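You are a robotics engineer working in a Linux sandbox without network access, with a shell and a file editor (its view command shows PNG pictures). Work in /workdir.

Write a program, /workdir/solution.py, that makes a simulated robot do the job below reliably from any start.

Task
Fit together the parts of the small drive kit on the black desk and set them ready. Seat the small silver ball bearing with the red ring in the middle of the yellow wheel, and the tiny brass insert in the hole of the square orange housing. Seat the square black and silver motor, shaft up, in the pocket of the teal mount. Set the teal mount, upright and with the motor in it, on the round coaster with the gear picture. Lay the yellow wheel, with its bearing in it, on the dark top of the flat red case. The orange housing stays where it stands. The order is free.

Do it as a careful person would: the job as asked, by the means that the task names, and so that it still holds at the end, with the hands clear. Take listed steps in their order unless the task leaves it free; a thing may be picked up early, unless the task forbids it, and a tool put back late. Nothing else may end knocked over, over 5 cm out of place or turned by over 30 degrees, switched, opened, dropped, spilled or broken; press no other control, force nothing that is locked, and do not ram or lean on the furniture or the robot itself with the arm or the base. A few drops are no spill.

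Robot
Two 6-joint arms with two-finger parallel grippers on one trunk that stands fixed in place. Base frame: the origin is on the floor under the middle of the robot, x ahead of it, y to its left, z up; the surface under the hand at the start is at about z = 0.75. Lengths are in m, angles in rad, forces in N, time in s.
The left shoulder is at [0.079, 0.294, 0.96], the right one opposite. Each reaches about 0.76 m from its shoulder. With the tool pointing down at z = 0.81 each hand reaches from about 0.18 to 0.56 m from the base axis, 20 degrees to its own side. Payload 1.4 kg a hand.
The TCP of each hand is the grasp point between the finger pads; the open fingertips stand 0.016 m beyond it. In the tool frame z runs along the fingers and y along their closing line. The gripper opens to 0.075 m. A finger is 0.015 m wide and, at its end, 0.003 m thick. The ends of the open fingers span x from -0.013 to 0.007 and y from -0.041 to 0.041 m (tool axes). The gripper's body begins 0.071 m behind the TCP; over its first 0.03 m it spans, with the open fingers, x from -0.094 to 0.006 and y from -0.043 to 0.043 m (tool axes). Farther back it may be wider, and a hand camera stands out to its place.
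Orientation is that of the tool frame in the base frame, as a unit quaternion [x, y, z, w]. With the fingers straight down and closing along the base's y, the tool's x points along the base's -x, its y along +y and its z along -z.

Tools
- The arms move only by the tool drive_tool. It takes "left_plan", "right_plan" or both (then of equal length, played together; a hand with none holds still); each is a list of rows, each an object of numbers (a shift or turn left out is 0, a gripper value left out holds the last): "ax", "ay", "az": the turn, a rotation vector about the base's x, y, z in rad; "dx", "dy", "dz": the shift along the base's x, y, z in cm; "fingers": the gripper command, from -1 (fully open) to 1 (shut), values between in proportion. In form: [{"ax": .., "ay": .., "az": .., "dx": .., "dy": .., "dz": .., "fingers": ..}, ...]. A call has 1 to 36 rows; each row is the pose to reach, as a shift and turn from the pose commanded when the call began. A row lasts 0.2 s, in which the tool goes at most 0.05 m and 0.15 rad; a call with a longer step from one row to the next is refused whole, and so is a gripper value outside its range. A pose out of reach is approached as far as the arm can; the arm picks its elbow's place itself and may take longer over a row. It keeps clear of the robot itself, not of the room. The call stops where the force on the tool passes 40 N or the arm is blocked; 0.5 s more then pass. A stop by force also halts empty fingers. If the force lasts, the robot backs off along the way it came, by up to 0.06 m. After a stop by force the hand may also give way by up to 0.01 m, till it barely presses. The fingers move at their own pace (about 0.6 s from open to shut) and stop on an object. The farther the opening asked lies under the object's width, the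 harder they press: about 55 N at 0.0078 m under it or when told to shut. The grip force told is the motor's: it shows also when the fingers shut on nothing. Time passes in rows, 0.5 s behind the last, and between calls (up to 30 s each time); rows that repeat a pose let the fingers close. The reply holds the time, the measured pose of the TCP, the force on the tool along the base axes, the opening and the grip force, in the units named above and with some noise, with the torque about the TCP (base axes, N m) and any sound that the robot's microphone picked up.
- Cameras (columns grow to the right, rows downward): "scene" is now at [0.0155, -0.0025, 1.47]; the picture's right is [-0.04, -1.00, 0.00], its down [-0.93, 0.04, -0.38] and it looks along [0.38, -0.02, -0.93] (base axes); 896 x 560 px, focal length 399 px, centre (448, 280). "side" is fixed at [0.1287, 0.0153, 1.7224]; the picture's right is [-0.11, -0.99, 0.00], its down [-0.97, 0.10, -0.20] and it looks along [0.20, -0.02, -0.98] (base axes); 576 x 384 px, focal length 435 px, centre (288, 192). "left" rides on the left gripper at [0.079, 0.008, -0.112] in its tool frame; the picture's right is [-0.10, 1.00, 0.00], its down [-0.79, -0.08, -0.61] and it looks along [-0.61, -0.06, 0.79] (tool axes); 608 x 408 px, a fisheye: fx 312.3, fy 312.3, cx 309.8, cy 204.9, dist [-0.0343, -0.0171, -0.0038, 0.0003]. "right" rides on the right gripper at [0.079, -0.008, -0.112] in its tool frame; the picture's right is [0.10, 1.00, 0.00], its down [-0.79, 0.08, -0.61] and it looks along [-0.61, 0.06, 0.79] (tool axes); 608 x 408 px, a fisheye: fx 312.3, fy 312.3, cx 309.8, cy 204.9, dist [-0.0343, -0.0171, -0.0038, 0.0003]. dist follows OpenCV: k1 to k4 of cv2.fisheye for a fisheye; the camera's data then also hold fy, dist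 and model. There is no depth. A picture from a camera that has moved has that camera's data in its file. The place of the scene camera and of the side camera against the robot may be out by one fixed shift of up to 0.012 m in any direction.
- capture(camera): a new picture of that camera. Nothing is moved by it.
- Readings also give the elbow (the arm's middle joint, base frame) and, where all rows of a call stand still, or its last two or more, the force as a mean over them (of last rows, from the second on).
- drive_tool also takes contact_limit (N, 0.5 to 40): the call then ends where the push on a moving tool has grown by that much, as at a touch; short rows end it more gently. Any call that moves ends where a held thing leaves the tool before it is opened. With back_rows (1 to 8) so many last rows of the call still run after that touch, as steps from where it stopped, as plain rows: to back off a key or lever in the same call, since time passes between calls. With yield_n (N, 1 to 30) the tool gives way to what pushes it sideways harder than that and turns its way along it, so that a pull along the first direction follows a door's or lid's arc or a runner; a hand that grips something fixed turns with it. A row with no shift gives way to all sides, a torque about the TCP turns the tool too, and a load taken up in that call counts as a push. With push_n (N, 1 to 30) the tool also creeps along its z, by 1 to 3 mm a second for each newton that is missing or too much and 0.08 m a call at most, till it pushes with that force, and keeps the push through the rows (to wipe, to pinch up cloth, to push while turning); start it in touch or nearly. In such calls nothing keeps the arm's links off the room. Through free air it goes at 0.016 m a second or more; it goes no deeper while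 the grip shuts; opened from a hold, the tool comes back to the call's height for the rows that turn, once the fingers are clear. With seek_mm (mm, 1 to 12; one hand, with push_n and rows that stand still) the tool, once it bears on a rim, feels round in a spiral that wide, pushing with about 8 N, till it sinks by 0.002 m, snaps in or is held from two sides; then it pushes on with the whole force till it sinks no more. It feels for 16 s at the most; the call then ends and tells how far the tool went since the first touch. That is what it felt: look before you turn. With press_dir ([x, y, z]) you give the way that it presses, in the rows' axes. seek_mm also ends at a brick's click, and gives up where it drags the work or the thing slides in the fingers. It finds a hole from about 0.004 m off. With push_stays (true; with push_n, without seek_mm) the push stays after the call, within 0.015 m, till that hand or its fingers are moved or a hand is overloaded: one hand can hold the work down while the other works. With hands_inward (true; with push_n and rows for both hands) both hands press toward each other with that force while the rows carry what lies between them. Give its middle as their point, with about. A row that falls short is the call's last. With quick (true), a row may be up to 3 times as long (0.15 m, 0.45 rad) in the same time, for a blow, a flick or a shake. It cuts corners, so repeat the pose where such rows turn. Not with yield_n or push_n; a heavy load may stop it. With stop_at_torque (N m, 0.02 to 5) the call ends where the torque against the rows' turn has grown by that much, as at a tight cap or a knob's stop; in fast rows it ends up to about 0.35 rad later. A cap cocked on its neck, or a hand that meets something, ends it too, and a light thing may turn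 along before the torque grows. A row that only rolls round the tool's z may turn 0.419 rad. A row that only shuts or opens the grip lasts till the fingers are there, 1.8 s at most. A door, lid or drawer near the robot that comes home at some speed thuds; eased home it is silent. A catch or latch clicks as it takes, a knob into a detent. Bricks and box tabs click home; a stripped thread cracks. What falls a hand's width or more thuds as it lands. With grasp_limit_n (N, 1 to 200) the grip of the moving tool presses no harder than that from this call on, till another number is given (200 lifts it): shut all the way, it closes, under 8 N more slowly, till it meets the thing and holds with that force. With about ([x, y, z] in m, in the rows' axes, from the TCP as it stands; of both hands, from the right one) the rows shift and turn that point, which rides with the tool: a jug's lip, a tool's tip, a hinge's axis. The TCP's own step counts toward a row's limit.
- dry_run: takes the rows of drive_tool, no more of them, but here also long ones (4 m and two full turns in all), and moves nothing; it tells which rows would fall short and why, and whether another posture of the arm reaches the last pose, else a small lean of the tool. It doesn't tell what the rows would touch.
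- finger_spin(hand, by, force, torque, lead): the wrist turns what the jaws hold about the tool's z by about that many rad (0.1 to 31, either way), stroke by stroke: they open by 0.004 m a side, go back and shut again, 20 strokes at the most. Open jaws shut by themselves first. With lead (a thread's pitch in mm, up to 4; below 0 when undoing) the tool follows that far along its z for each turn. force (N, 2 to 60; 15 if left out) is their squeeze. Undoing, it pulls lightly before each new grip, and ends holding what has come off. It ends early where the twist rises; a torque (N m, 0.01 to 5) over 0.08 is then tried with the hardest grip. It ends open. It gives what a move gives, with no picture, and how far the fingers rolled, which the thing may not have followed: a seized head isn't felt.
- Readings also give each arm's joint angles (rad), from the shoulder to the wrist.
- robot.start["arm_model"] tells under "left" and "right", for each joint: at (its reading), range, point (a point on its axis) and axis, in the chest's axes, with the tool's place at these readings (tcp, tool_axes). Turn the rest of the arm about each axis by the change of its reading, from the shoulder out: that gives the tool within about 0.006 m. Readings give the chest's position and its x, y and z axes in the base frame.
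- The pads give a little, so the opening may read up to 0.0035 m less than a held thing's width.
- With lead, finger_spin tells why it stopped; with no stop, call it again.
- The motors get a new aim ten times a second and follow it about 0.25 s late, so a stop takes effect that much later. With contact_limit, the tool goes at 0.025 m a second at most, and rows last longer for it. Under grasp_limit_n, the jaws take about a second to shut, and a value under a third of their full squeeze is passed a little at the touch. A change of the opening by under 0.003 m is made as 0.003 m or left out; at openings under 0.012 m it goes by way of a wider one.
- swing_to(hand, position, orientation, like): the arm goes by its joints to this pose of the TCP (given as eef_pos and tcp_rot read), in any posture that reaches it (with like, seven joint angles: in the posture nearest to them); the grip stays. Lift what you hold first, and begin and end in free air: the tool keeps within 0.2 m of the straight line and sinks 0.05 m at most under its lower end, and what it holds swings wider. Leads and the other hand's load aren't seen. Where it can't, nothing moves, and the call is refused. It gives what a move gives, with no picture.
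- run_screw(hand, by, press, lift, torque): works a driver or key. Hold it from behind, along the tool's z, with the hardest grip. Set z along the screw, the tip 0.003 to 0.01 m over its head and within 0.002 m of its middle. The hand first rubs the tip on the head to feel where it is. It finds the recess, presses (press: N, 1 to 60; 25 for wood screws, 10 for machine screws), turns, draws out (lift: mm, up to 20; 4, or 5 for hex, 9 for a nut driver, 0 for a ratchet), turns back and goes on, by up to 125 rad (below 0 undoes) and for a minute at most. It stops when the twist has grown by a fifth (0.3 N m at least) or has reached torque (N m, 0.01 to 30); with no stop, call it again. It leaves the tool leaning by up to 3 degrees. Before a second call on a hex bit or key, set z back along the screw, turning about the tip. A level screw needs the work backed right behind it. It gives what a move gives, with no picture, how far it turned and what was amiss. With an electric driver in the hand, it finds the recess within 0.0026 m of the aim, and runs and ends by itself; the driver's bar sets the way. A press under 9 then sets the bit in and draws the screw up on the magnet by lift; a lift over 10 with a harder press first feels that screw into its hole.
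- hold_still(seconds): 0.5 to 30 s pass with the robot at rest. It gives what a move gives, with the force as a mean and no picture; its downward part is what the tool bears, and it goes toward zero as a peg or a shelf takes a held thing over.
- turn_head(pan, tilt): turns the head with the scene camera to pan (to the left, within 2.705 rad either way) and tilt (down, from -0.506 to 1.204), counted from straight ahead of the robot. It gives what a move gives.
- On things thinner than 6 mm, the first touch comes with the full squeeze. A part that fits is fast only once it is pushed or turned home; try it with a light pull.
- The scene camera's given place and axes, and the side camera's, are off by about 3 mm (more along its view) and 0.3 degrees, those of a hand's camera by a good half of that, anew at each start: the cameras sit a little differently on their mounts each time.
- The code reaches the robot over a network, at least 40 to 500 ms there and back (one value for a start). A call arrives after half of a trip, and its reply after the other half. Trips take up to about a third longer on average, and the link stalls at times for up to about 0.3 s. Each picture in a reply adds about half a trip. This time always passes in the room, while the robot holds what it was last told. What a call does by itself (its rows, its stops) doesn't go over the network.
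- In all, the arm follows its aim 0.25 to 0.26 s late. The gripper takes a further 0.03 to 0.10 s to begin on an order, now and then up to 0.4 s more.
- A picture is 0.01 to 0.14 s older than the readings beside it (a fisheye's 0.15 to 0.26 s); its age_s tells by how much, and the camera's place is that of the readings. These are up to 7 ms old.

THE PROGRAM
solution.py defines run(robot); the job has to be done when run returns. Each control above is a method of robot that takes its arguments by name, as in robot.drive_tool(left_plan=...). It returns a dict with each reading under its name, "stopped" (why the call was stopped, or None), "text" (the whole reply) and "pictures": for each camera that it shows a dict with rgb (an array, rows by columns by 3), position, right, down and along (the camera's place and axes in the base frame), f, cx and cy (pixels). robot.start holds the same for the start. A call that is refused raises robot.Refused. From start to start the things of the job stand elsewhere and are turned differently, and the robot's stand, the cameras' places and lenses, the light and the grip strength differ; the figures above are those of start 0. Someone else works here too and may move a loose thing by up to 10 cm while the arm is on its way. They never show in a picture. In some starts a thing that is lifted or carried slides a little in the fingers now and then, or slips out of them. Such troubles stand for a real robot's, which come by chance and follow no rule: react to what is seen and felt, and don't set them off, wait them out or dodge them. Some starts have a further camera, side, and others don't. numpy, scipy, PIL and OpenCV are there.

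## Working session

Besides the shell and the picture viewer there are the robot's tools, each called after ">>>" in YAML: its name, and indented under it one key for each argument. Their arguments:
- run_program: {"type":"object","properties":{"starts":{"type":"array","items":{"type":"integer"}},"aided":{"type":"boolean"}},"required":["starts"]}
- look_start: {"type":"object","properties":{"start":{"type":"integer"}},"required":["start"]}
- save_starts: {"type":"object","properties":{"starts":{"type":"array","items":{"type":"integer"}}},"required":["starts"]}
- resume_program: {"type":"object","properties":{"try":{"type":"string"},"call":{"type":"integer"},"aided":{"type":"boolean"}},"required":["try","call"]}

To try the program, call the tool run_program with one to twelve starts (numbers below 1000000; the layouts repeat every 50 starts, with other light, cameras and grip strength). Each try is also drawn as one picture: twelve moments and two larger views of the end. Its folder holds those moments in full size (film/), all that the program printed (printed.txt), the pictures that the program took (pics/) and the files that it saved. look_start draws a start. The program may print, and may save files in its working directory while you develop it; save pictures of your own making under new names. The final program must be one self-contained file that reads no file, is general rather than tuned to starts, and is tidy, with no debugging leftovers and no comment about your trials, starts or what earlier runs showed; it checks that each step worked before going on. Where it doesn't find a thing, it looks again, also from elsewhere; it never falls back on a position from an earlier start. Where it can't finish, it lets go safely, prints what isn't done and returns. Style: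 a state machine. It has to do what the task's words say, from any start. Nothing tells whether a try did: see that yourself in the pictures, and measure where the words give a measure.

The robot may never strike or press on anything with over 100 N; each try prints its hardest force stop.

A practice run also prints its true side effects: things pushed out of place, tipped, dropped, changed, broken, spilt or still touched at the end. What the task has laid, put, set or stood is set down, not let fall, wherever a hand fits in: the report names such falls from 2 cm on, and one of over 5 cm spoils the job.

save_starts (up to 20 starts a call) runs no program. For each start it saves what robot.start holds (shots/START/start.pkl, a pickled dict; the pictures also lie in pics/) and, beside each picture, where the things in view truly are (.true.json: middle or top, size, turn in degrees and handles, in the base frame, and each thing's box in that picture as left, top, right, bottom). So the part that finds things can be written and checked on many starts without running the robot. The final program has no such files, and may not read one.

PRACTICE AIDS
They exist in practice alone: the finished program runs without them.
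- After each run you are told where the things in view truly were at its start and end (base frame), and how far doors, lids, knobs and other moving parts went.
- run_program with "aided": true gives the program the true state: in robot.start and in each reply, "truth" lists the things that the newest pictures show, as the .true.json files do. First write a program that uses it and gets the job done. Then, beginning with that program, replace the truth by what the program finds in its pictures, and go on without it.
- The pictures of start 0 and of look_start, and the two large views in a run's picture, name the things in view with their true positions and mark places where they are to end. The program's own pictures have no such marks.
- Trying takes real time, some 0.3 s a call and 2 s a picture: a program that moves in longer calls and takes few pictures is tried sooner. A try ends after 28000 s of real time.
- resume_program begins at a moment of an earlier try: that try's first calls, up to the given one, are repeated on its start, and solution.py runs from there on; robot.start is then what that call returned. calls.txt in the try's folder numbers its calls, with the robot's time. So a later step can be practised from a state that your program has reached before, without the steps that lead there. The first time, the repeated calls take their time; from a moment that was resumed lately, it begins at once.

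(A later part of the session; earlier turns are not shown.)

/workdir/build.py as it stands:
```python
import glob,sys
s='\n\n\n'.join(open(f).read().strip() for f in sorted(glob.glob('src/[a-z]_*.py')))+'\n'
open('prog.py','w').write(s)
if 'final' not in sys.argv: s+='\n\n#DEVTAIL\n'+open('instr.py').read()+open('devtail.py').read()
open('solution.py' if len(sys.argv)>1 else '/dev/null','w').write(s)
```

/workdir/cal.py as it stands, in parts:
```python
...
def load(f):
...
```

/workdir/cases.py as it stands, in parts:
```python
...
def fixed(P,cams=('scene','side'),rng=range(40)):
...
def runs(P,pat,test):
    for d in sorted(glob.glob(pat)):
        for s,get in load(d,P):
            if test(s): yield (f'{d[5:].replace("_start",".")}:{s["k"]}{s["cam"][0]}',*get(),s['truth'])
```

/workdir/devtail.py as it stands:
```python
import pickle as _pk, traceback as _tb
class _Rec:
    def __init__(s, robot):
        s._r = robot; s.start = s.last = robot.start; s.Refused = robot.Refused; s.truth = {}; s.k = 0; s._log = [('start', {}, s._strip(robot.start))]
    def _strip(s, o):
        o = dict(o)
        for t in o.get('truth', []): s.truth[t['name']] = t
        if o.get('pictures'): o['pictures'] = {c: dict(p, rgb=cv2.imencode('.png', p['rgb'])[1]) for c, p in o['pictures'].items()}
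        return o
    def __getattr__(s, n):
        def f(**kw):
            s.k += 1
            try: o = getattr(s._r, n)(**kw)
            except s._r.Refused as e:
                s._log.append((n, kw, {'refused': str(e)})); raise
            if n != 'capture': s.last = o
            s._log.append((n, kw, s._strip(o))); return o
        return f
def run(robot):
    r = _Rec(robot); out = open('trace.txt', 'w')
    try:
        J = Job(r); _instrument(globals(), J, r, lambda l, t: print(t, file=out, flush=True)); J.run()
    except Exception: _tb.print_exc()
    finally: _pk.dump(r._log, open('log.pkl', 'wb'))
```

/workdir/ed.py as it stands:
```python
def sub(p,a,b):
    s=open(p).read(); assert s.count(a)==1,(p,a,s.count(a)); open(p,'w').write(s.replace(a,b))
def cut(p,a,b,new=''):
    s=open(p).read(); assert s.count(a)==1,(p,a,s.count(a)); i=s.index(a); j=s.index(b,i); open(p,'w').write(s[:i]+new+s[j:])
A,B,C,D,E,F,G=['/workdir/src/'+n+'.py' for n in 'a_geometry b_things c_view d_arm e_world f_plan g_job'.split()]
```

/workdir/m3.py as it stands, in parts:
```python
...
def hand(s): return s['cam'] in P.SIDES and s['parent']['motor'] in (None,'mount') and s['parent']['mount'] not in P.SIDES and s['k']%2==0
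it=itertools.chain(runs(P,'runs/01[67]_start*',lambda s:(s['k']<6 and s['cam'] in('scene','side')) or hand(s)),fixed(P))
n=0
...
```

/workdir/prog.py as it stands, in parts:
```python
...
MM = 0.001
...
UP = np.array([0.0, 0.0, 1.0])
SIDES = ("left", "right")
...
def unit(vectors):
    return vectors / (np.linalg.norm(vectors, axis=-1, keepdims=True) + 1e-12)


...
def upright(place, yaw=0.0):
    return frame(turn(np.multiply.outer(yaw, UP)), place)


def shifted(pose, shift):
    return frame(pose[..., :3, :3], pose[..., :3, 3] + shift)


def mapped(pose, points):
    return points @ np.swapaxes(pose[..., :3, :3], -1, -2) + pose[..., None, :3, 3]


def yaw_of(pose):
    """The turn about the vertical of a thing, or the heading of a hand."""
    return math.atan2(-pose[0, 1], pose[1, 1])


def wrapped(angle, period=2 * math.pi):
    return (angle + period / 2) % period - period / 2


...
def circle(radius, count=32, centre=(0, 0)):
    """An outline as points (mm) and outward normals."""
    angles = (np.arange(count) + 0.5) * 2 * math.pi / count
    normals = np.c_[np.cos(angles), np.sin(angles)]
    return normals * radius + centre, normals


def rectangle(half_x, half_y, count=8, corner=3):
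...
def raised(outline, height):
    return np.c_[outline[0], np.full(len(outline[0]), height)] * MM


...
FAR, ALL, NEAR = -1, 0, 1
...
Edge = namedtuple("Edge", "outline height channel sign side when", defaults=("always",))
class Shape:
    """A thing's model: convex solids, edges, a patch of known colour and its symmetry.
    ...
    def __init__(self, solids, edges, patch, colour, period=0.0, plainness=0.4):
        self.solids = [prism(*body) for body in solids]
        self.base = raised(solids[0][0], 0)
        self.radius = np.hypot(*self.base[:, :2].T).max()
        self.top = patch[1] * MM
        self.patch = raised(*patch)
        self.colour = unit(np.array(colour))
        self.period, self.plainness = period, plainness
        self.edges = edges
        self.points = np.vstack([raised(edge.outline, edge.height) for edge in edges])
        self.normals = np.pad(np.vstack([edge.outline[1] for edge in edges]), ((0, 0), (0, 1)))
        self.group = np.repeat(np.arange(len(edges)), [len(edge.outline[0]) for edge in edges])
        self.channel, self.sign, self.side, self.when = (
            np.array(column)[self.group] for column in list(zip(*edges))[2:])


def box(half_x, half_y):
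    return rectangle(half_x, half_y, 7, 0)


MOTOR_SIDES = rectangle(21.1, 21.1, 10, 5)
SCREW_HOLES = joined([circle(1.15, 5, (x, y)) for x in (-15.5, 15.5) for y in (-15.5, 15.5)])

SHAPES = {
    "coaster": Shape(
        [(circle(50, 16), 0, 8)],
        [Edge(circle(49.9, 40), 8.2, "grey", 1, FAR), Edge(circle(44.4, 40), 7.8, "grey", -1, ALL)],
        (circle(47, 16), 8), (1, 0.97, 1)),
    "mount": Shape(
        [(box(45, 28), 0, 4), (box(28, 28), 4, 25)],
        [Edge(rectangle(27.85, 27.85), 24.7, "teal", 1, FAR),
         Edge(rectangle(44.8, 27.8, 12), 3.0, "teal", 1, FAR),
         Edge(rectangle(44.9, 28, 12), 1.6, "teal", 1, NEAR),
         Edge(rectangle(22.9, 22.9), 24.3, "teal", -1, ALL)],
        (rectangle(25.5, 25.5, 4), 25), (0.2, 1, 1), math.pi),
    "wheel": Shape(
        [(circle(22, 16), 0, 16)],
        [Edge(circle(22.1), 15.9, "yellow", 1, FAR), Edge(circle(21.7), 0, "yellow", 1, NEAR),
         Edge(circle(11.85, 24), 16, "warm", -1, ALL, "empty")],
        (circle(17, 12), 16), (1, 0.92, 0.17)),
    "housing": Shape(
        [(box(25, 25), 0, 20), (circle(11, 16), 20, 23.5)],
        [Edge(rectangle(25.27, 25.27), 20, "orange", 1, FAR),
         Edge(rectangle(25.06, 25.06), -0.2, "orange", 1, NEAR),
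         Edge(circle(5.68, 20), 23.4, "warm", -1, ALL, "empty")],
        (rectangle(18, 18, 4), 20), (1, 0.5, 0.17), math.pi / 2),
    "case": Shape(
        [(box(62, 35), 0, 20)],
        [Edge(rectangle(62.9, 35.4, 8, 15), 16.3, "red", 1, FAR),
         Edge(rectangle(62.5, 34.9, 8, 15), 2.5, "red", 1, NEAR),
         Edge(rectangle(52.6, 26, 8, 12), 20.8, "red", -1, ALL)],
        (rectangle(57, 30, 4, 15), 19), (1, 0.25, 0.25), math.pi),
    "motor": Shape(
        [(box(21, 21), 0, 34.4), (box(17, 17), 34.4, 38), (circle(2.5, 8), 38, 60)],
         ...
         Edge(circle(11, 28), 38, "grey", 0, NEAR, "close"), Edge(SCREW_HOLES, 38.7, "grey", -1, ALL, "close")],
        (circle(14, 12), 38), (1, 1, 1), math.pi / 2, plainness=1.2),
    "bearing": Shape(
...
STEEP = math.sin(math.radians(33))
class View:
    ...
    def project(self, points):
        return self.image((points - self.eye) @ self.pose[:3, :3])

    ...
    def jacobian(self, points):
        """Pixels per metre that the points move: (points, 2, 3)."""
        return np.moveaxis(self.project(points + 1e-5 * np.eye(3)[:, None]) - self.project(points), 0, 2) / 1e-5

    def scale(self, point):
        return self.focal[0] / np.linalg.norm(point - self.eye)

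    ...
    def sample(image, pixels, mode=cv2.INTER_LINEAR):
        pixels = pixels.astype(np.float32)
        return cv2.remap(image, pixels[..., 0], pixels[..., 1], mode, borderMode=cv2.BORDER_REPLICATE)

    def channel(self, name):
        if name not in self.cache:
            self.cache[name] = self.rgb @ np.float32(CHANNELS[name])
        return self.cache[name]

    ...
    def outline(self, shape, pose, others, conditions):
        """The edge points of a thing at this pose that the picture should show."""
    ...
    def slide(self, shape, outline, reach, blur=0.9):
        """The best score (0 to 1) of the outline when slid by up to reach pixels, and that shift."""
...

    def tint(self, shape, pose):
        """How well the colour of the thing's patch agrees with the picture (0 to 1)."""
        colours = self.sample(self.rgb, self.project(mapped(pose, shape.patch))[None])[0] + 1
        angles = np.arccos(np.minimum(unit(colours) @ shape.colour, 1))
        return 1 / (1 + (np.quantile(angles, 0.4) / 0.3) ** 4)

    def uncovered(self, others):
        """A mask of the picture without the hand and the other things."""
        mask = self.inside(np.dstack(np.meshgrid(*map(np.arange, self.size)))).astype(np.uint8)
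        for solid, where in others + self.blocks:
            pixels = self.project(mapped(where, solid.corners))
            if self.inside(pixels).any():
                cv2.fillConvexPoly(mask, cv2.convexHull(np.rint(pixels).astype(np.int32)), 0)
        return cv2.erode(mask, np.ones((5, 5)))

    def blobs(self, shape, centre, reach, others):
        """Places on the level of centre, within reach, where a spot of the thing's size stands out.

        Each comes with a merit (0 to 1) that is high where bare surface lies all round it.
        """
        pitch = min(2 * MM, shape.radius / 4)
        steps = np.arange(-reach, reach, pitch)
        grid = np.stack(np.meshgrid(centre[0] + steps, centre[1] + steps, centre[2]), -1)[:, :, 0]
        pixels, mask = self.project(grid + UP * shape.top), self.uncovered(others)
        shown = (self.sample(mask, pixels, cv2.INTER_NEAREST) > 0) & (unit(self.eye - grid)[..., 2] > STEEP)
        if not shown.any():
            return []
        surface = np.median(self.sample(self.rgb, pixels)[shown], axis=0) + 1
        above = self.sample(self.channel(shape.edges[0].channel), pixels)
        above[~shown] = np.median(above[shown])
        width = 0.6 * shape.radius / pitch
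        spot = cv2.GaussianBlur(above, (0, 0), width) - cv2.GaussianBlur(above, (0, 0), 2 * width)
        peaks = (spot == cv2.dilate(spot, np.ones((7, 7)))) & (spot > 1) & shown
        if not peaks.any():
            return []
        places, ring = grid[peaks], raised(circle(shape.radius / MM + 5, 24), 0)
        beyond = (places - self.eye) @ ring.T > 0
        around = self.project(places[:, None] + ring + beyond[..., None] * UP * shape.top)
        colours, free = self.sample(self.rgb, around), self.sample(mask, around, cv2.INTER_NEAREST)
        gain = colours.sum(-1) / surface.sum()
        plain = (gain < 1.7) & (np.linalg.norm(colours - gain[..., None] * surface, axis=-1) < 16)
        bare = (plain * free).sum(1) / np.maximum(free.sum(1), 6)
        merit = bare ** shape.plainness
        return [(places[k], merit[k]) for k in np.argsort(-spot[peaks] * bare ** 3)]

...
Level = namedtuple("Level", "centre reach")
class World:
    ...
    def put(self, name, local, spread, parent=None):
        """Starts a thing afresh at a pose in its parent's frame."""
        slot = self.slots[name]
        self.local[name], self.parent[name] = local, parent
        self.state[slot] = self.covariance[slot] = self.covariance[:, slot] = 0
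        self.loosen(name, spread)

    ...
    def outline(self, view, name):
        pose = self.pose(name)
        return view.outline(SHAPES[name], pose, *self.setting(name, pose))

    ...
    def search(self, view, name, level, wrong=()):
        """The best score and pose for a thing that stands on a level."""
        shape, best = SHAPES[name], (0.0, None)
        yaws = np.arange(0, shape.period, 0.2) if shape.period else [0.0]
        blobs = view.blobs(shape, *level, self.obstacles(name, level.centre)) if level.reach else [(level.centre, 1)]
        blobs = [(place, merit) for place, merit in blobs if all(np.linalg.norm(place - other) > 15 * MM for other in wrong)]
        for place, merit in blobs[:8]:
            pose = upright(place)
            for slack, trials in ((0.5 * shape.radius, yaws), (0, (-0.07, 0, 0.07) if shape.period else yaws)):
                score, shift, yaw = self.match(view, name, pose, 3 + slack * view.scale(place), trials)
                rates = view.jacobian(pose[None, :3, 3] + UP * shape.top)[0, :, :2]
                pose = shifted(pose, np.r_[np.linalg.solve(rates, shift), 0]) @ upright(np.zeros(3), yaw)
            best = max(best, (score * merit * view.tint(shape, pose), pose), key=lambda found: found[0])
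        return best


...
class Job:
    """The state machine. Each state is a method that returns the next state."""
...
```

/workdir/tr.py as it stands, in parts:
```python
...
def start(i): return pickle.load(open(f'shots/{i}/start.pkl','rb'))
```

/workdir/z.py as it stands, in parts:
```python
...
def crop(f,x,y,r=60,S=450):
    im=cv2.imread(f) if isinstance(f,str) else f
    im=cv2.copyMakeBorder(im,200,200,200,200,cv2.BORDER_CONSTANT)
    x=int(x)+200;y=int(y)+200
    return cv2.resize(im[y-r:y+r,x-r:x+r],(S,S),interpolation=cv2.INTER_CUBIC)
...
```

```bash
cd /workdir && export OMP_NUM_THREADS=1 OPENBLAS_NUM_THREADS=1 && cat > m5.py <<'E'
import prog as P,pickle,numpy as np,cv2,sys; from prog import *
C=pickle.load(open('motor_cases.pkl','rb')); S=SHAPES['motor']
def mk(edges): return Shape([(box(21,21),0,34.4),(box(17,17),34.4,38),(circle(2.5,8),38,60)],edges,(circle(14,12),38),(1,1,1),math.pi/2)
E=S.edges
shape=mk([Edge(MOTOR_SIDES,34.7,'grey',0,ALL)]+E[2:])
def propose(v,centre,reach,others):
    pitch=2*MM; steps=np.arange(-reach,reach,pitch)
    grid=np.stack(np.meshgrid(centre[0]+steps,centre[1]+steps,centre[2]),-1)[:,:,0]
    pixels,mask=v.project(grid+UP*.038),v.uncovered(others)
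    shown=(v.sample(mask,pixels,cv2.INTER_NEAREST)>0)&(unit(v.eye-grid)[...,2]>STEEP)
    above=np.log(v.sample(cv2.GaussianBlur(v.channel('grey'),(0,0),.6),pixels)+10)
    gx,gy=cv2.Sobel(above,-1,1,0)/8,cv2.Sobel(above,-1,0,1)/8; g=np.hypot(gx,gy); e=g/(g+.03)
    k=np.arange(-15,16)*2.; r=np.hypot(*np.meshgrid(k,k))
    ring=lambda a,b:(((r>=a)&(r<=b))/((r>=a)&(r<=b)).sum()).astype(np.float32)
    spot=cv2.filter2D(e,-1,ring(20,26)-ring(12,17)+.5*ring(0,8))
    peaks=(spot==cv2.dilate(spot,np.ones((9,9))))&shown; o=np.argsort(-spot[peaks])
    return list(zip(grid[peaks][o],spot[peaks][o]))
def match(v,pose,reach,yaws,others):
    best=(0.,np.zeros(2),0.); size=shape.radius*v.scale(pose[:3,3]); blur=.9 if reach<6 or size<30 else 1.8
    for yaw in yaws:
        o=v.outline(shape,pose@upright(np.zeros(3),yaw),others,['apart','empty'])
        if len(o.index)>=10 and o.share>.3:
            s,sh=v.slide(shape,o,reach,blur); best=max(best,(s,sh,yaw),key=lambda f:f[0])
    return best
flat=np.vstack([raised(circle(14.5,24),38),raised(rectangle(16,16,5,5),38)])
shaft=MM*np.array([(x,y,z) for z in np.arange(42,61,2) for x,y in ((0,0),(1.5,0),(-1.5,0),(0,1.5),(0,-1.5))])
rows=[]
for label,est,vis,v,others in C:
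    v.rgb=v.rgb.astype(np.float32)
    lv=(np.array([.41,0,.75]),.33) if v.camera not in SIDES else ((est[:3,3]+[.02,.02,0],.13) if vis>.3 else (np.array([.41,0,.75]),.33))
    L=np.log(v.channel('grey')+10)
    for rank,(place,spot) in enumerate(propose(v,*lv,others)[:8]):
        pose=upright(place)
        for slack,trials in ((.2*shape.radius,np.arange(0,shape.period,.2)),(0,(-.07,0,.07))):
            score,shift,yaw=match(v,pose,3+slack*v.scale(place),trials,others)
            rates=v.jacobian(pose[None,:3,3]+UP*shape.top)[0,:,:2]
            pose=shifted(pose,np.r_[np.linalg.solve(rates,shift),0])@upright(np.zeros(3),yaw)
        get=lambda pts:v.sample(L,v.project(mapped(pose,pts))[None])[0]
        f=get(flat); med=np.median(f); dev=np.abs(f-med); sh=get(shaft)-med
        sides=rectangle(21.1,21.1,6,6); n=np.c_[sides[1],np.zeros(len(sides[1]))]@pose[:3,:3].T; face=n@unit(v.eye-pose[:3,3])>.15
        dark=np.median(get(raised(sides,18))[face])-med if face.any() else np.nan
        o=v.outline(S,pose,others,['apart','empty']); s1=v.slide(S,o,1)[0] if len(o.index) else 0
        e=np.hypot(*(pose-est)[:2,3]); ey=abs(wrapped(yaw_of(pose)-yaw_of(est),math.pi/2))
        rows.append((label,vis,e,ey,rank,spot,score,s1,np.quantile(dev,.5),np.quantile(dev,.75),sh.max(),sh.min(),dark,med,v.tint(shape,pose),pose[0,3],pose[1,3]))
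    v.cache={}; v.rgb=None
pickle.dump(rows,open('m5.pkl','wb'))
E
timeout 570 python m5.py; cat > m6.py <<'E'
import pickle,numpy as np
np.set_printoptions(precision=2,suppress=True,linewidth=200)
R=pickle.load(open('m5.pkl','rb')); lab=np.array([r[0] for r in R]); X=np.array([r[1:] for r in R]); names='vis e ey rank spot score s1 d50 d75 shmax shmin dark med tint x y'.split(); c=dict(zip(names,X.T))
hand=np.array([l[-1] in 'lr' for l in lab]); T=(c['e']<.008)&(c['vis']>.6); F=c['e']>.03
if __name__=='__main__':
  for h in (0,1):
    print('hand' if h else 'fixed',(T&(hand==h)).sum(),(F&(hand==h)).sum())
    for n in names[2:-2]: print(f'  {n:6}',np.nanquantile(c[n][T&(hand==h)],[0,.05,.25,.5,.75,.95,1]),np.nanquantile(c[n][F&(hand==h)],[0,.05,.25,.5,.75,.95,1]))
E
python m6.py
```

```text
fixed 57 706
  ey     [0.   0.   0.01 0.03 0.04 0.1  0.22] [0.   0.03 0.22 0.41 0.6  0.73 0.79]
  rank   [0.  0.  0.  0.  0.  2.2 6. ] [0. 0. 2. 4. 6. 7. 7.]
  spot   [0.51 0.58 0.65 0.73 0.81 0.86 0.89] [0.5  0.51 0.53 0.54 0.57 0.62 0.67]
  score  [0.59 0.67 0.87 0.9  0.91 0.93 0.94] [0.35 0.43 0.53 0.59 0.66 0.79 0.86]
  s1     [0.15 0.43 0.87 0.9  0.91 0.93 0.94] [-0.74 -0.34 -0.05  0.17  0.4   0.59  0.85]
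  d50    [0.   0.   0.01 0.03 0.05 0.12 0.24] [0.   0.03 0.08 0.14 0.3  0.64 1.15]
  d75    [0.   0.   0.02 0.05 0.08 0.16 0.33] [0.02 0.07 0.16 0.42 0.75 1.28 1.78]
  shmax  [-0.13 -0.    0.01  0.19  0.58  0.76  0.96] [-1.38 -0.19  0.04  0.13  0.32  1.02  2.45]
  shmin  [-2.98 -2.31 -1.28 -0.81 -0.38 -0.    0.22] [-2.68 -1.59 -0.59 -0.2  -0.01  0.22  1.4 ]
  dark   [-2.95 -2.67 -2.25 -1.78 -1.61 -1.38 -0.99] [-2.98 -1.42 -0.38 -0.05  0.2   0.77  1.7 ]
  med    [4.38 4.52 4.79 5.12 5.5  5.58 5.58] [2.77 3.48 4.05 4.77 5.08 5.44 5.58]
  tint   [1. 1. 1. 1. 1. 1. 1.] [0.09 0.98 0.99 1.   1.   1.   1.  ]
hand 55 609
  ey     [0.   0.   0.02 0.02 0.02 0.04 0.08] [0.   0.03 0.16 0.36 0.57 0.74 0.79]
  rank   [0.  0.  0.  0.  0.5 4.3 7. ] [0. 0. 2. 4. 6. 7. 7.]
  spot   [0.39 0.46 0.59 0.64 0.68 0.73 0.77] [0.37 0.42 0.45 0.48 0.51 0.58 0.78]
  score  [0.6  0.61 0.71 0.74 0.78 0.87 0.91] [0.   0.16 0.21 0.27 0.33 0.52 0.79]
  s1     [0.6  0.65 0.72 0.74 0.78 0.87 0.91] [-0.3   0.13  0.2   0.25  0.31  0.42  0.72]
  d50    [0.02 0.03 0.05 0.07 0.1  0.15 0.21] [0.   0.03 0.09 0.16 0.28 0.53 0.85]
  d75    [0.04 0.04 0.08 0.12 0.15 0.22 0.26] [0.01 0.07 0.18 0.34 0.59 1.01 1.83]
  shmax  [0.18 0.23 0.37 0.59 0.94 1.16 1.35] [-1.5  -0.2   0.05  0.21  0.57  1.72  2.1 ]
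  shmin  [-1.45 -0.85 -0.57 -0.34 -0.14  0.05  0.09] [-2.47 -1.55 -0.71 -0.35 -0.1   0.14  1.03]
  dark   [-2.43 -2.14 -1.66 -1.31 -1.13 -1.02 -0.84] [-2.2  -1.   -0.31  0.03  0.32  1.03  1.69]
  med    [3.93 4.08 4.48 4.66 4.89 5.23 5.29] [2.93 3.33 3.93 4.33 4.93 5.53 5.58]
  tint   [0.99 1.   1.   1.   1.   1.   1.  ] [0.12 0.95 1.   1.   1.   1.   1.  ]
```

```bash
cd /workdir && cat > m7.py <<'E'
from m6 import *
dark=np.nan_to_num(c['dark'],nan=-.8)
for nm,q in dict(a=c['score']/(1+(c['d75']/.35)**4)/(1+np.exp(5*(dark+.7))), b=c['score']/(1+(c['d75']/.3)**3)/(1+np.exp(4*(dark+.7)))*np.minimum(1,c['spot']/.6),
    s=np.maximum(c['s1'],0)/(1+(c['d75']/.35)**4)/(1+np.exp(5*(dark+.7))), m=(c['score']+np.maximum(c['s1'],0))/2/(1+(c['d75']/.35)**4)/(1+np.exp(5*(dark+.7)))).items():
    for h in (0,1):
        best={}
        for l,x in zip(lab[T&(hand==h)],q[T&(hand==h)]): best[l]=max(best.get(l,0),x)
        i=np.flatnonzero(F&(hand==h)); i=i[np.argsort(-q[i])[:6]]
        print(nm,h,len(best),'low',[(str(l),round(float(x),2)) for l,x in sorted(best.items(),key=lambda t:t[1])[:5]],'\n      false',[(str(lab[k]),round(float(q[k]),2),round(float(c['x'][k]),2),round(float(c['y'][k]),2)) for k in i])
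print(np.isnan(c['dark'][T]).sum())
E
python m7.py
```

```text
a 0 54 low [('si20', 0.3), ('si38', 0.55), ('si24', 0.55), ('si33', 0.56), ('si30', 0.57)] 
      false [('si23', 0.73, 0.59, -0.33), ('si27', 0.68, 0.63, -0.28), ('sc22', 0.62, 0.32, -0.33), ('si28', 0.6, 0.61, -0.28), ('si3', 0.59, 0.52, -0.25), ('sc30', 0.58, 0.76, -0.13)]
a 1 51 low [('016.10:110r', 0.47), ('017.21:62r', 0.47), ('017.16:84r', 0.5), ('017.14:80r', 0.51), ('017.17:82r', 0.53)] 
      false [('017.14:34l', 0.66, 0.4, -0.22), ('017.14:34l', 0.65, 0.42, -0.21), ('017.18:56l', 0.65, 0.43, -0.22), ('017.14:34l', 0.63, 0.38, -0.21), ('017.20:222l', 0.63, 0.46, -0.17), ('017.20:222l', 0.63, 0.46, -0.17)]
b 0 54 low [('si20', 0.22), ('si12', 0.47), ('si38', 0.47), ('si24', 0.52), ('si33', 0.53)] 
      false [('si23', 0.63, 0.59, -0.33), ('si27', 0.61, 0.63, -0.28), ('sc22', 0.54, 0.32, -0.33), ('sc30', 0.51, 0.76, -0.13), ('si28', 0.49, 0.61, -0.28), ('si3', 0.48, 0.52, -0.25)]
b 1 51 low [('017.17:82r', 0.37), ('017.14:80r', 0.39), ('016.10:110r', 0.4), ('017.21:62r', 0.41), ('017.15:256r', 0.41)] 
      false [('017.18:56l', 0.57, 0.43, -0.22), ('017.14:34l', 0.57, 0.4, -0.22), ('017.20:222l', 0.54, 0.46, -0.17), ('017.23:76l', 0.54, 0.38, -0.26), ('017.20:222l', 0.54, 0.46, -0.17), ('017.14:34l', 0.53, 0.38, -0.21)]
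s 0 54 low [('si19', 0.15), ('si27', 0.24), ('si20', 0.3), ('si24', 0.35), ('si38', 0.55)] 
      false [('si23', 0.68, 0.59, -0.33), ('si27', 0.63, 0.63, -0.28), ('si28', 0.59, 0.61, -0.28), ('016.9:4s', 0.51, 0.72, -0.1), ('sc16', 0.45, 0.38, -0.3), ('sc39', 0.44, 0.38, -0.3)]
s 1 51 low [('017.21:62r', 0.47), ('016.10:110r', 0.47), ('017.14:80r', 0.5), ('017.16:84r', 0.5), ('017.17:82r', 0.53)] 
      false [('017.23:76l', 0.62, 0.38, -0.26), ('017.18:56l', 0.59, 0.43, -0.22), ('017.14:34l', 0.56, 0.4, -0.22), ('017.14:34l', 0.55, 0.38, -0.21), ('017.20:222l', 0.5, 0.43, -0.17), ('017.20:222l', 0.44, 0.46, -0.17)]
m 0 54 low [('si20', 0.3), ('si19', 0.37), ('si27', 0.43), ('si24', 0.45), ('si38', 0.55)] 
      false [('si23', 0.7, 0.59, -0.33), ('si27', 0.66, 0.63, -0.28), ('si28', 0.6, 0.61, -0.28), ('016.9:4s', 0.52, 0.72, -0.1), ('sc22', 0.51, 0.32, -0.33), ('sc39', 0.49, 0.38, -0.3)]
m 1 51 low [('016.10:110r', 0.47), ('017.21:62r', 0.47), ('017.16:84r', 0.5), ('017.14:80r', 0.5), ('017.17:82r', 0.53)] 
      false [('017.23:76l', 0.62, 0.38, -0.26), ('017.18:56l', 0.62, 0.43, -0.22), ('017.14:34l', 0.61, 0.4, -0.22), ('017.14:34l', 0.59, 0.38, -0.21), ('017.20:222l', 0.53, 0.46, -0.17), ('017.20:222l', 0.53, 0.43, -0.17)]
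4
```

```bash
cd /workdir && export OMP_NUM_THREADS=1 OPENBLAS_NUM_THREADS=1 && cat > m8.py <<'E'
from m6 import *; import prog as P; from z import *
C={c_[0]:c_ for c_ in pickle.load(open('motor_cases.pkl','rb'))}
dark=np.nan_to_num(c['dark'],nan=-.8); q=c['score']/(1+(c['d75']/.35)**4)/(1+np.exp(5*(dark+.7)))
i=np.flatnonzero(F); i=i[np.argsort(-q[i])[:24]]; j=np.flatnonzero(T); j=j[np.argsort(q[j])[:16]]; ims=[]
for k in list(i)+list(j):
    v=C[lab[k]][3]; p=np.array([c['x'][k],c['y'][k],.785]); u=v.project(p); r=int(min(190,.055*v.scale(p)))
    im=crop(v.rgb[...,::-1].copy(),*u,r,190); cv2.putText(im,f'{lab[k]} {q[k]:.2f}',(3,14),0,.45,(0,255,0) if T[k] else (0,0,255)); cv2.putText(im,f'{c["shmax"][k]:.1f} {c["shmin"][k]:.1f} d{c["d75"][k]:.2f} s{c["score"][k]:.2f}',(3,184),0,.45,(0,255,255)); ims.append(im)
grid(ims,8,'v/a.png')
E
timeout 300 python m8.py
```

```text
(no output)
```

View /workdir/v/a.png

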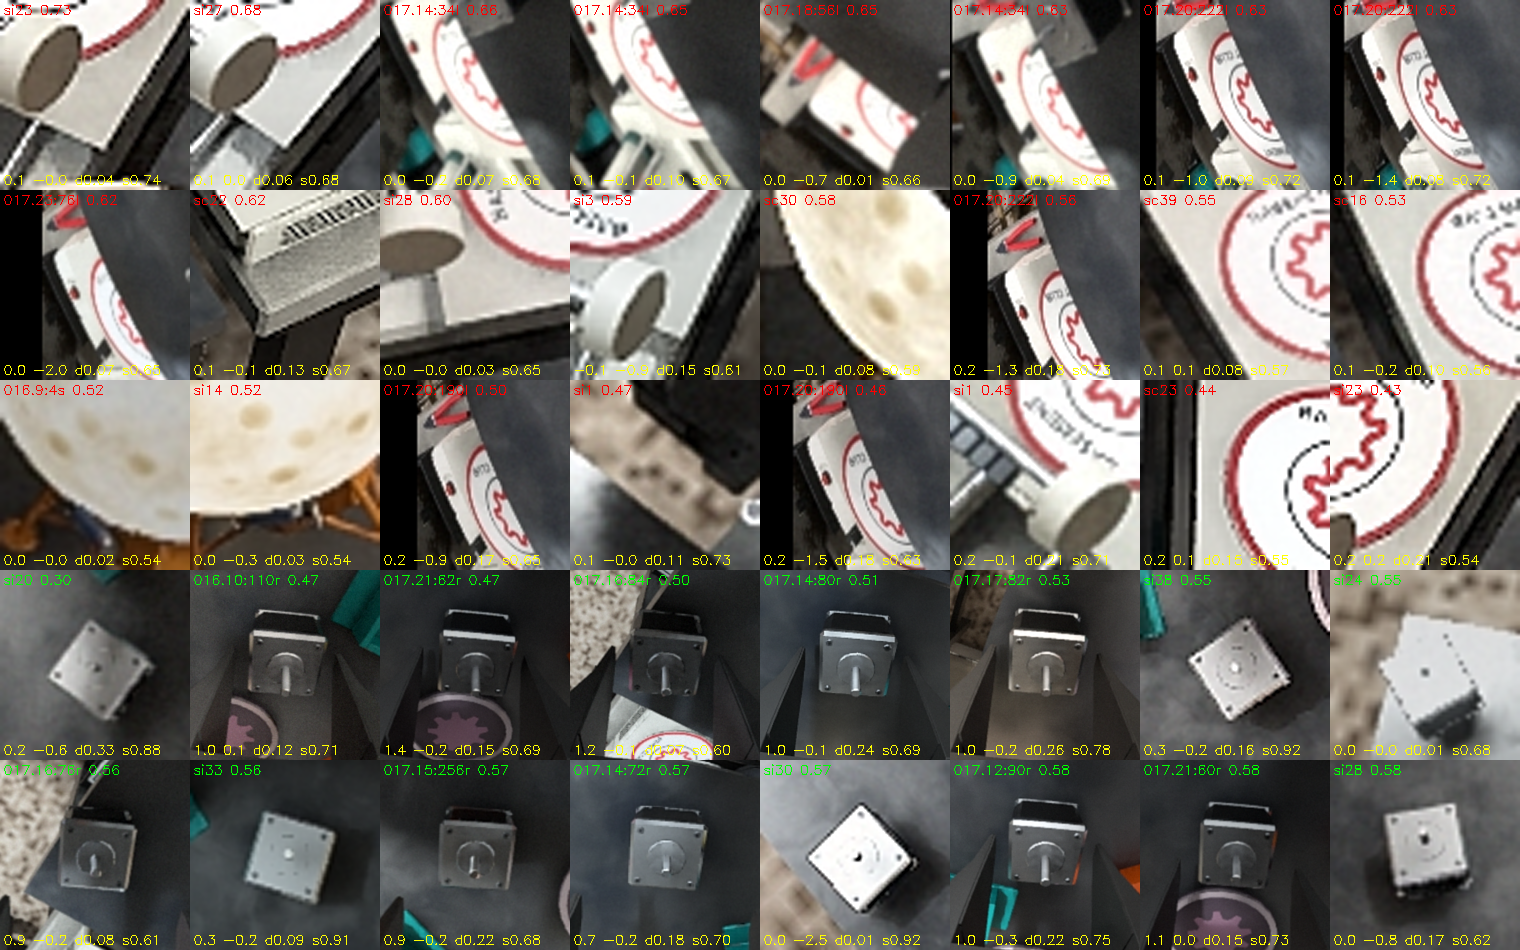

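```bash
cd /workdir && export OMP_NUM_THREADS=1 OPENBLAS_NUM_THREADS=1 && cat > e4.py <<'E'
from ed import *
sub(B,'''            np.array(column)[self.group] for column in list(zip(*edges))[2:])

''','''            np.array(column)[self.group] for column in list(zip(*edges))[2:])

    def spots(self, above, pitch):
        """How much the thing seems to be at each place of a picture from straight above; under 0 if not."""
        width = 0.6 * self.radius / pitch
        return cv2.GaussianBlur(above, (0, 0), width) - cv2.GaussianBlur(above, (0, 0), 2 * width) - 1

    def likeness(self, view, pose):
        """How well the picture's colours agree with the thing at this pose (0 to 1)."""
        colours = view.colours(mapped(pose, self.patch))
        angles = np.arccos(np.minimum(unit(colours) @ self.colour, 1))
        return 1 / (1 + (np.quantile(angles, 0.4) / 0.3) ** 4)


class Motor(Shape):
    """It has no colour to go by, but an even top with a shaft in it, and black sides."""

    def spots(self, above, pitch):
        shade = np.log(cv2.GaussianBlur(above, (0, 0), 0.5) + 10)
        slope = np.hypot(cv2.Sobel(shade, -1, 1, 0), cv2.Sobel(shade, -1, 0, 1))
        radii = np.hypot(*np.mgrid[-15:16, -15:16]) * pitch / MM
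        rings = [(radii >= inner) & (radii <= outer) for inner, outer in ((20, 26), (12, 17), (0, 8))]
        kernel = sum(weight * ring / ring.sum() for weight, ring in zip((1, -1, 0.5), rings))
        return cv2.filter2D(slope / (slope + 0.24), -1, kernel) - 0.3

    def likeness(self, view, pose):
        def shades(points):
            return np.log(view.colours(mapped(pose, points)).mean(-1) + 10)

        top = shades(self.patch)
        uneven = np.quantile(np.abs(top - np.median(top)), 0.75)
        facing = MOTOR_SIDES[1] @ pose[:3, :2].T @ unit(view.eye - pose[:3, 3]) > 0.15
        side = min(np.median(shades(raised(MOTOR_SIDES, height)[facing])) for height in (18, 27)) if facing.any() else 0
        black = 1 / (1 + math.exp(5 * (side - np.median(top) + 0.65))) if facing.any() else 0.7
        return super().likeness(view, pose) * black / (1 + (uneven / 0.4) ** 4)

''')
sub(B,'"motor": Shape(','"motor": Motor(')
sub(B,'(circle(14, 12), 38), (1, 1, 1), math.pi / 2, plainness=1.2)','(circle(15, 32), 38), (1, 1, 1), math.pi / 2, plainness=0.6)')
cut(C,'    def tint(self','    def uncovered','''    def colours(self, points):
        return self.sample(self.rgb, self.project(points)[None])[0] + 1

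''')
cut(C,'        width = 0.6 * shape.radius / pitch','        if not peaks.any()','''        spot = shape.spots(above, pitch)
        peaks = (spot == cv2.dilate(spot, np.ones((7, 7)))) & (spot > 0) & shown
''')
sub(E,'view.tint(shape, pose)','shape.likeness(view, pose)')
E
python e4.py && python build.py && cat > m9.py <<'E'
import prog as P,pickle,numpy as np,sys; from prog import *; import tr
class R: start=tr.start(0)
J=Job(R); W=J.world; C=pickle.load(open('motor_cases.pkl','rb')); res=[]
if len(sys.argv)>1: SHAPES['motor'].plainness=float(sys.argv[1])
for label,est,vis,v,others in C:
    v.rgb=v.rgb.astype(np.float32); W.obstacles=lambda n,p:others
    lv=J.WORK if v.camera not in SIDES or vis<.3 else Level(est[:3,3]+[.02,.02,0],.13)
    s,p=W.search(v,'motor',lv); ok=p is not None and np.hypot(*(p-est)[:2,3])<.012
    b,pb=W.search(v,'motor',lv,[est[:3,3]+[x,y,0] for x in (-.015,0,.015) for y in (-.015,0,.015)]) if ok else (s,p)
    if pb is not None and np.hypot(*(pb-est)[:2,3])<.03: b=0
    res.append((label,vis,s if ok else 0,b,None if pb is None else pb[:2,3].round(2).tolist())); v.cache={}; v.rgb=None
for h in (0,1):
    r=[x for x in res if (x[0][-1] in 'lr')==h]
    print('low',[(x[0],round(float(x[2]),2)) for x in sorted([x for x in r if x[1]>.6],key=lambda x:x[2])[:12]])
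    print('false',[(x[0],round(float(x[3]),2),x[4]) for x in sorted(r,key=lambda x:-x[3])[:8]])
E
timeout 570 python m9.py
```

```text
low [('si3', 0.0), ('si8', 0.0), ('si15', 0.0), ('si17', 0.0), ('si18', 0.0), ('si22', 0.0), ('si23', 0.0), ('si24', 0.0), ('si25', 0.0), ('sc26', 0.0), ('si27', 0.0), ('si29', 0.0)]
false [('si37', 0.61, [0.67, -0.34]), ('017.12:4s', 0.48, [0.5, 0.33]), ('sc25', 0.44, [0.23, -0.03]), ('si32', 0.34, [0.23, 0.21]), ('si14', 0.34, [0.2, 0.27]), ('si28', 0.32, [0.31, 0.07]), ('si11', 0.32, [0.28, -0.09]), ('016.8:4s', 0.31, [0.21, -0.13])]
low [('017.16:84r', 0.42), ('016.10:110r', 0.49), ('017.21:62r', 0.52), ('017.16:76r', 0.53), ('017.12:38l', 0.56), ('017.21:60r', 0.6), ('017.14:72r', 0.6), ('017.15:256r', 0.62), ('017.17:82r', 0.62), ('017.14:80r', 0.62), ('017.12:90r', 0.62), ('016.11:78r', 0.63)]
false [('017.23:76l', 0.51, [0.38, -0.26]), ('017.20:190l', 0.48, [0.43, -0.17]), ('017.20:226r', 0.39, [0.66, -0.19]), ('017.16:84r', 0.29, [0.3, -0.24]), ('017.14:80r', 0.23, [0.26, -0.12]), ('017.15:194l', 0.2, [0.28, 0.08]), ('017.12:88r', 0.18, [0.32, -0.12]), ('017.18:158r', 0.17, [0.58, -0.26])]
```

```bash
cd /workdir && export OMP_NUM_THREADS=1 OPENBLAS_NUM_THREADS=1 && python - <<'E'
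from ed import *
sub(C,'np.argsort(-spot[peaks] * bare ** 3)','np.argsort(-spot[peaks] * merit)')
sub(B,'(circle(47, 16), 8), (1, 0.97, 1)),','(circle(47, 16), 8), (1, 0.97, 1), plainness=1),')
E
python build.py; cat > m10.py <<'E'
"""search statistics for all things in fixed cameras"""
import prog as P; from cases import *; import itertools
it=itertools.chain(runs(P,'runs/01[67]_start*',lambda s:s['k']<6 and s['cam']=='scene'),fixed(P,rng=range(0,40,int(sys.argv[2]))))
names=sys.argv[1].split(','); res={n:[] for n in names}
for label,J,W,v,T in it:
    for name in names:
        if TN[name] not in T: continue
        t=np.array(T[TN[name]]['centre']); est=P.upright((*t[:2],.75),np.radians(T[TN[name]]['yaw'])); W.put(name,est,[0]*6); vis=W.outline(v,name).share; W.parent[name]=P.LOST
        s,p=W.search(v,name,J.WORK); ok=p is not None and np.hypot(*(p-est)[:2,3])<.02
        b,pb=W.search(v,name,J.WORK,[est[:3,3]+[x,y,0] for x in (-.015,0,.015) for y in (-.015,0,.015)]) if ok else (s,p)
        if pb is not None and np.hypot(*(pb-est)[:2,3])<.03: b=0
        res[name].append((label,vis,s if ok else 0,b,None if pb is None else pb[:2,3].round(2).tolist())); W.put(name,est,[0]*6)
for n,r in res.items():
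    print(n,len(r),'low',' '.join(f'{x[0]}={x[2]:.2f}' for x in sorted([x for x in r if x[1]>.8],key=lambda x:x[2])[:9]))
    print('    false',' '.join(f'{x[0]}={x[3]:.2f}{x[4]}' for x in sorted(r,key=lambda x:-x[3])[:5]))
E
(timeout 570 python m9.py > /tmp/a.txt & timeout 570 python m10.py coaster,mount,wheel,housing,case,bearing,insert 2 > /tmp/b.txt; wait); cat /tmp/a.txt /tmp/b.txt
```

```text
low [('sc8', 0.0), ('si22', 0.0), ('si23', 0.0), ('si24', 0.0), ('sc26', 0.0), ('si27', 0.0), ('si32', 0.0), ('si19', 0.33), ('si30', 0.36), ('si20', 0.41), ('si17', 0.42), ('si29', 0.46)]
false [('sc35', 0.57, [0.35, -0.3]), ('si37', 0.55, [0.59, -0.34]), ('sc8', 0.49, [0.21, -0.08]), ('sc29', 0.47, [0.23, -0.11]), ('sc25', 0.44, [0.23, -0.03]), ('si1', 0.42, [0.28, -0.1]), ('sc32', 0.4, [0.23, -0.11]), ('017.23:4s', 0.4, [0.24, -0.14])]
low [('017.16:84r', 0.42), ('016.10:110r', 0.49), ('017.21:62r', 0.52), ('017.16:76r', 0.53), ('017.14:80r', 0.54), ('017.12:38l', 0.56), ('017.21:60r', 0.6), ('017.14:72r', 0.6), ('017.15:256r', 0.62), ('017.17:82r', 0.62), ('017.12:90r', 0.62), ('016.11:78r', 0.63)]
false [('017.23:76l', 0.51, [0.38, -0.26]), ('017.20:190l', 0.48, [0.43, -0.17]), ('017.19:76l', 0.47, [0.56, -0.26]), ('017.20:222l', 0.42, [0.48, -0.17]), ('017.18:56l', 0.41, [0.43, -0.22]), ('017.20:226r', 0.39, [0.66, -0.19]), ('017.16:84r', 0.29, [0.3, -0.24]), ('016.10:110r', 0.24, [0.3, -0.07])]
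coaster 56 low si30=0.62 sc12=0.69 si32=0.69 si0=0.72 si14=0.72 sc38=0.72 sc24=0.72 sc32=0.72 si8=0.74
    false sc0=0.37[0.66, 0.26] si32=0.36[0.61, -0.29] si18=0.29[0.7, -0.37] si14=0.24[0.23, 0.33] sc34=0.23[0.18, 0.32]
mount 56 low si22=0.41 si28=0.53 si24=0.55 si38=0.57 sc34=0.60 si18=0.64 sc12=0.66 si4=0.69 si34=0.70
    false si30=0.08[0.75, 0.26] 017.15:4s=0.06[0.65, 0.17] 017.16:4s=0.05[0.54, 0.22] sc16=0.04[0.27, -0.21] si36=0.04[0.28, 0.2]
wheel 56 low sc4=0.72 017.12:4s=0.74 sc2=0.75 si0=0.75 sc38=0.76 sc26=0.76 sc22=0.77 sc0=0.77 sc32=0.77
    false 017.13:4s=0.29[0.66, -0.14] 017.23:4s=0.26[0.72, -0.24] 017.14:4s=0.25[0.72, -0.2] 016.9:4s=0.25[0.67, -0.2] sc38=0.25[0.72, -0.16]
housing 56 low sc4=0.79 sc18=0.79 sc14=0.79 sc10=0.81 017.20:4s=0.81 si22=0.81 016.9:4s=0.81 si0=0.82 017.14:4s=0.82
    false si36=0.43[0.75, 0.12] 016.8:4s=0.39[0.67, -0.11] sc12=0.38[0.66, -0.23] 017.18:4s=0.38[0.78, -0.12] 017.21:4s=0.36[0.36, 0.1]
case 56 low sc30=0.65 sc18=0.66 sc34=0.68 si16=0.72 sc26=0.77 sc14=0.77 si10=0.78 sc6=0.78 si6=0.79
    false 016.10:4s=0.17[0.77, -0.13] 017.14:4s=0.16[0.77, -0.13] 017.21:4s=0.12[0.76, -0.18] 017.12:4s=0.11[0.77, -0.24] 017.23:4s=0.11[0.76, -0.18]
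bearing 56 low sc24=0.51 si36=0.52 sc4=0.56 si26=0.57 017.14:4s=0.61 si24=0.62 sc30=0.62 016.9:4s=0.62 si10=0.62
    false 016.8:4s=0.74[0.61, 0.21] 017.15:4s=0.72[0.42, -0.0] 017.23:4s=0.69[0.34, 0.05] 017.22:4s=0.64[0.43, 0.03] 017.12:4s=0.60[0.44, -0.04]
insert 42 low 017.15:4s=0.00 017.22:4s=0.00 sc10=0.73 sc0=0.73 017.14:4s=0.74 si34=0.74 sc20=0.75 017.23:4s=0.76 sc32=0.76
    false 017.22:4s=0.82[0.43, 0.03] 017.15:4s=0.76[0.43, -0.0] 017.23:4s=0.69[0.38, 0.04] 017.12:4s=0.63[0.45, -0.04] 016.8:4s=0.57[0.36, 0.11]
```

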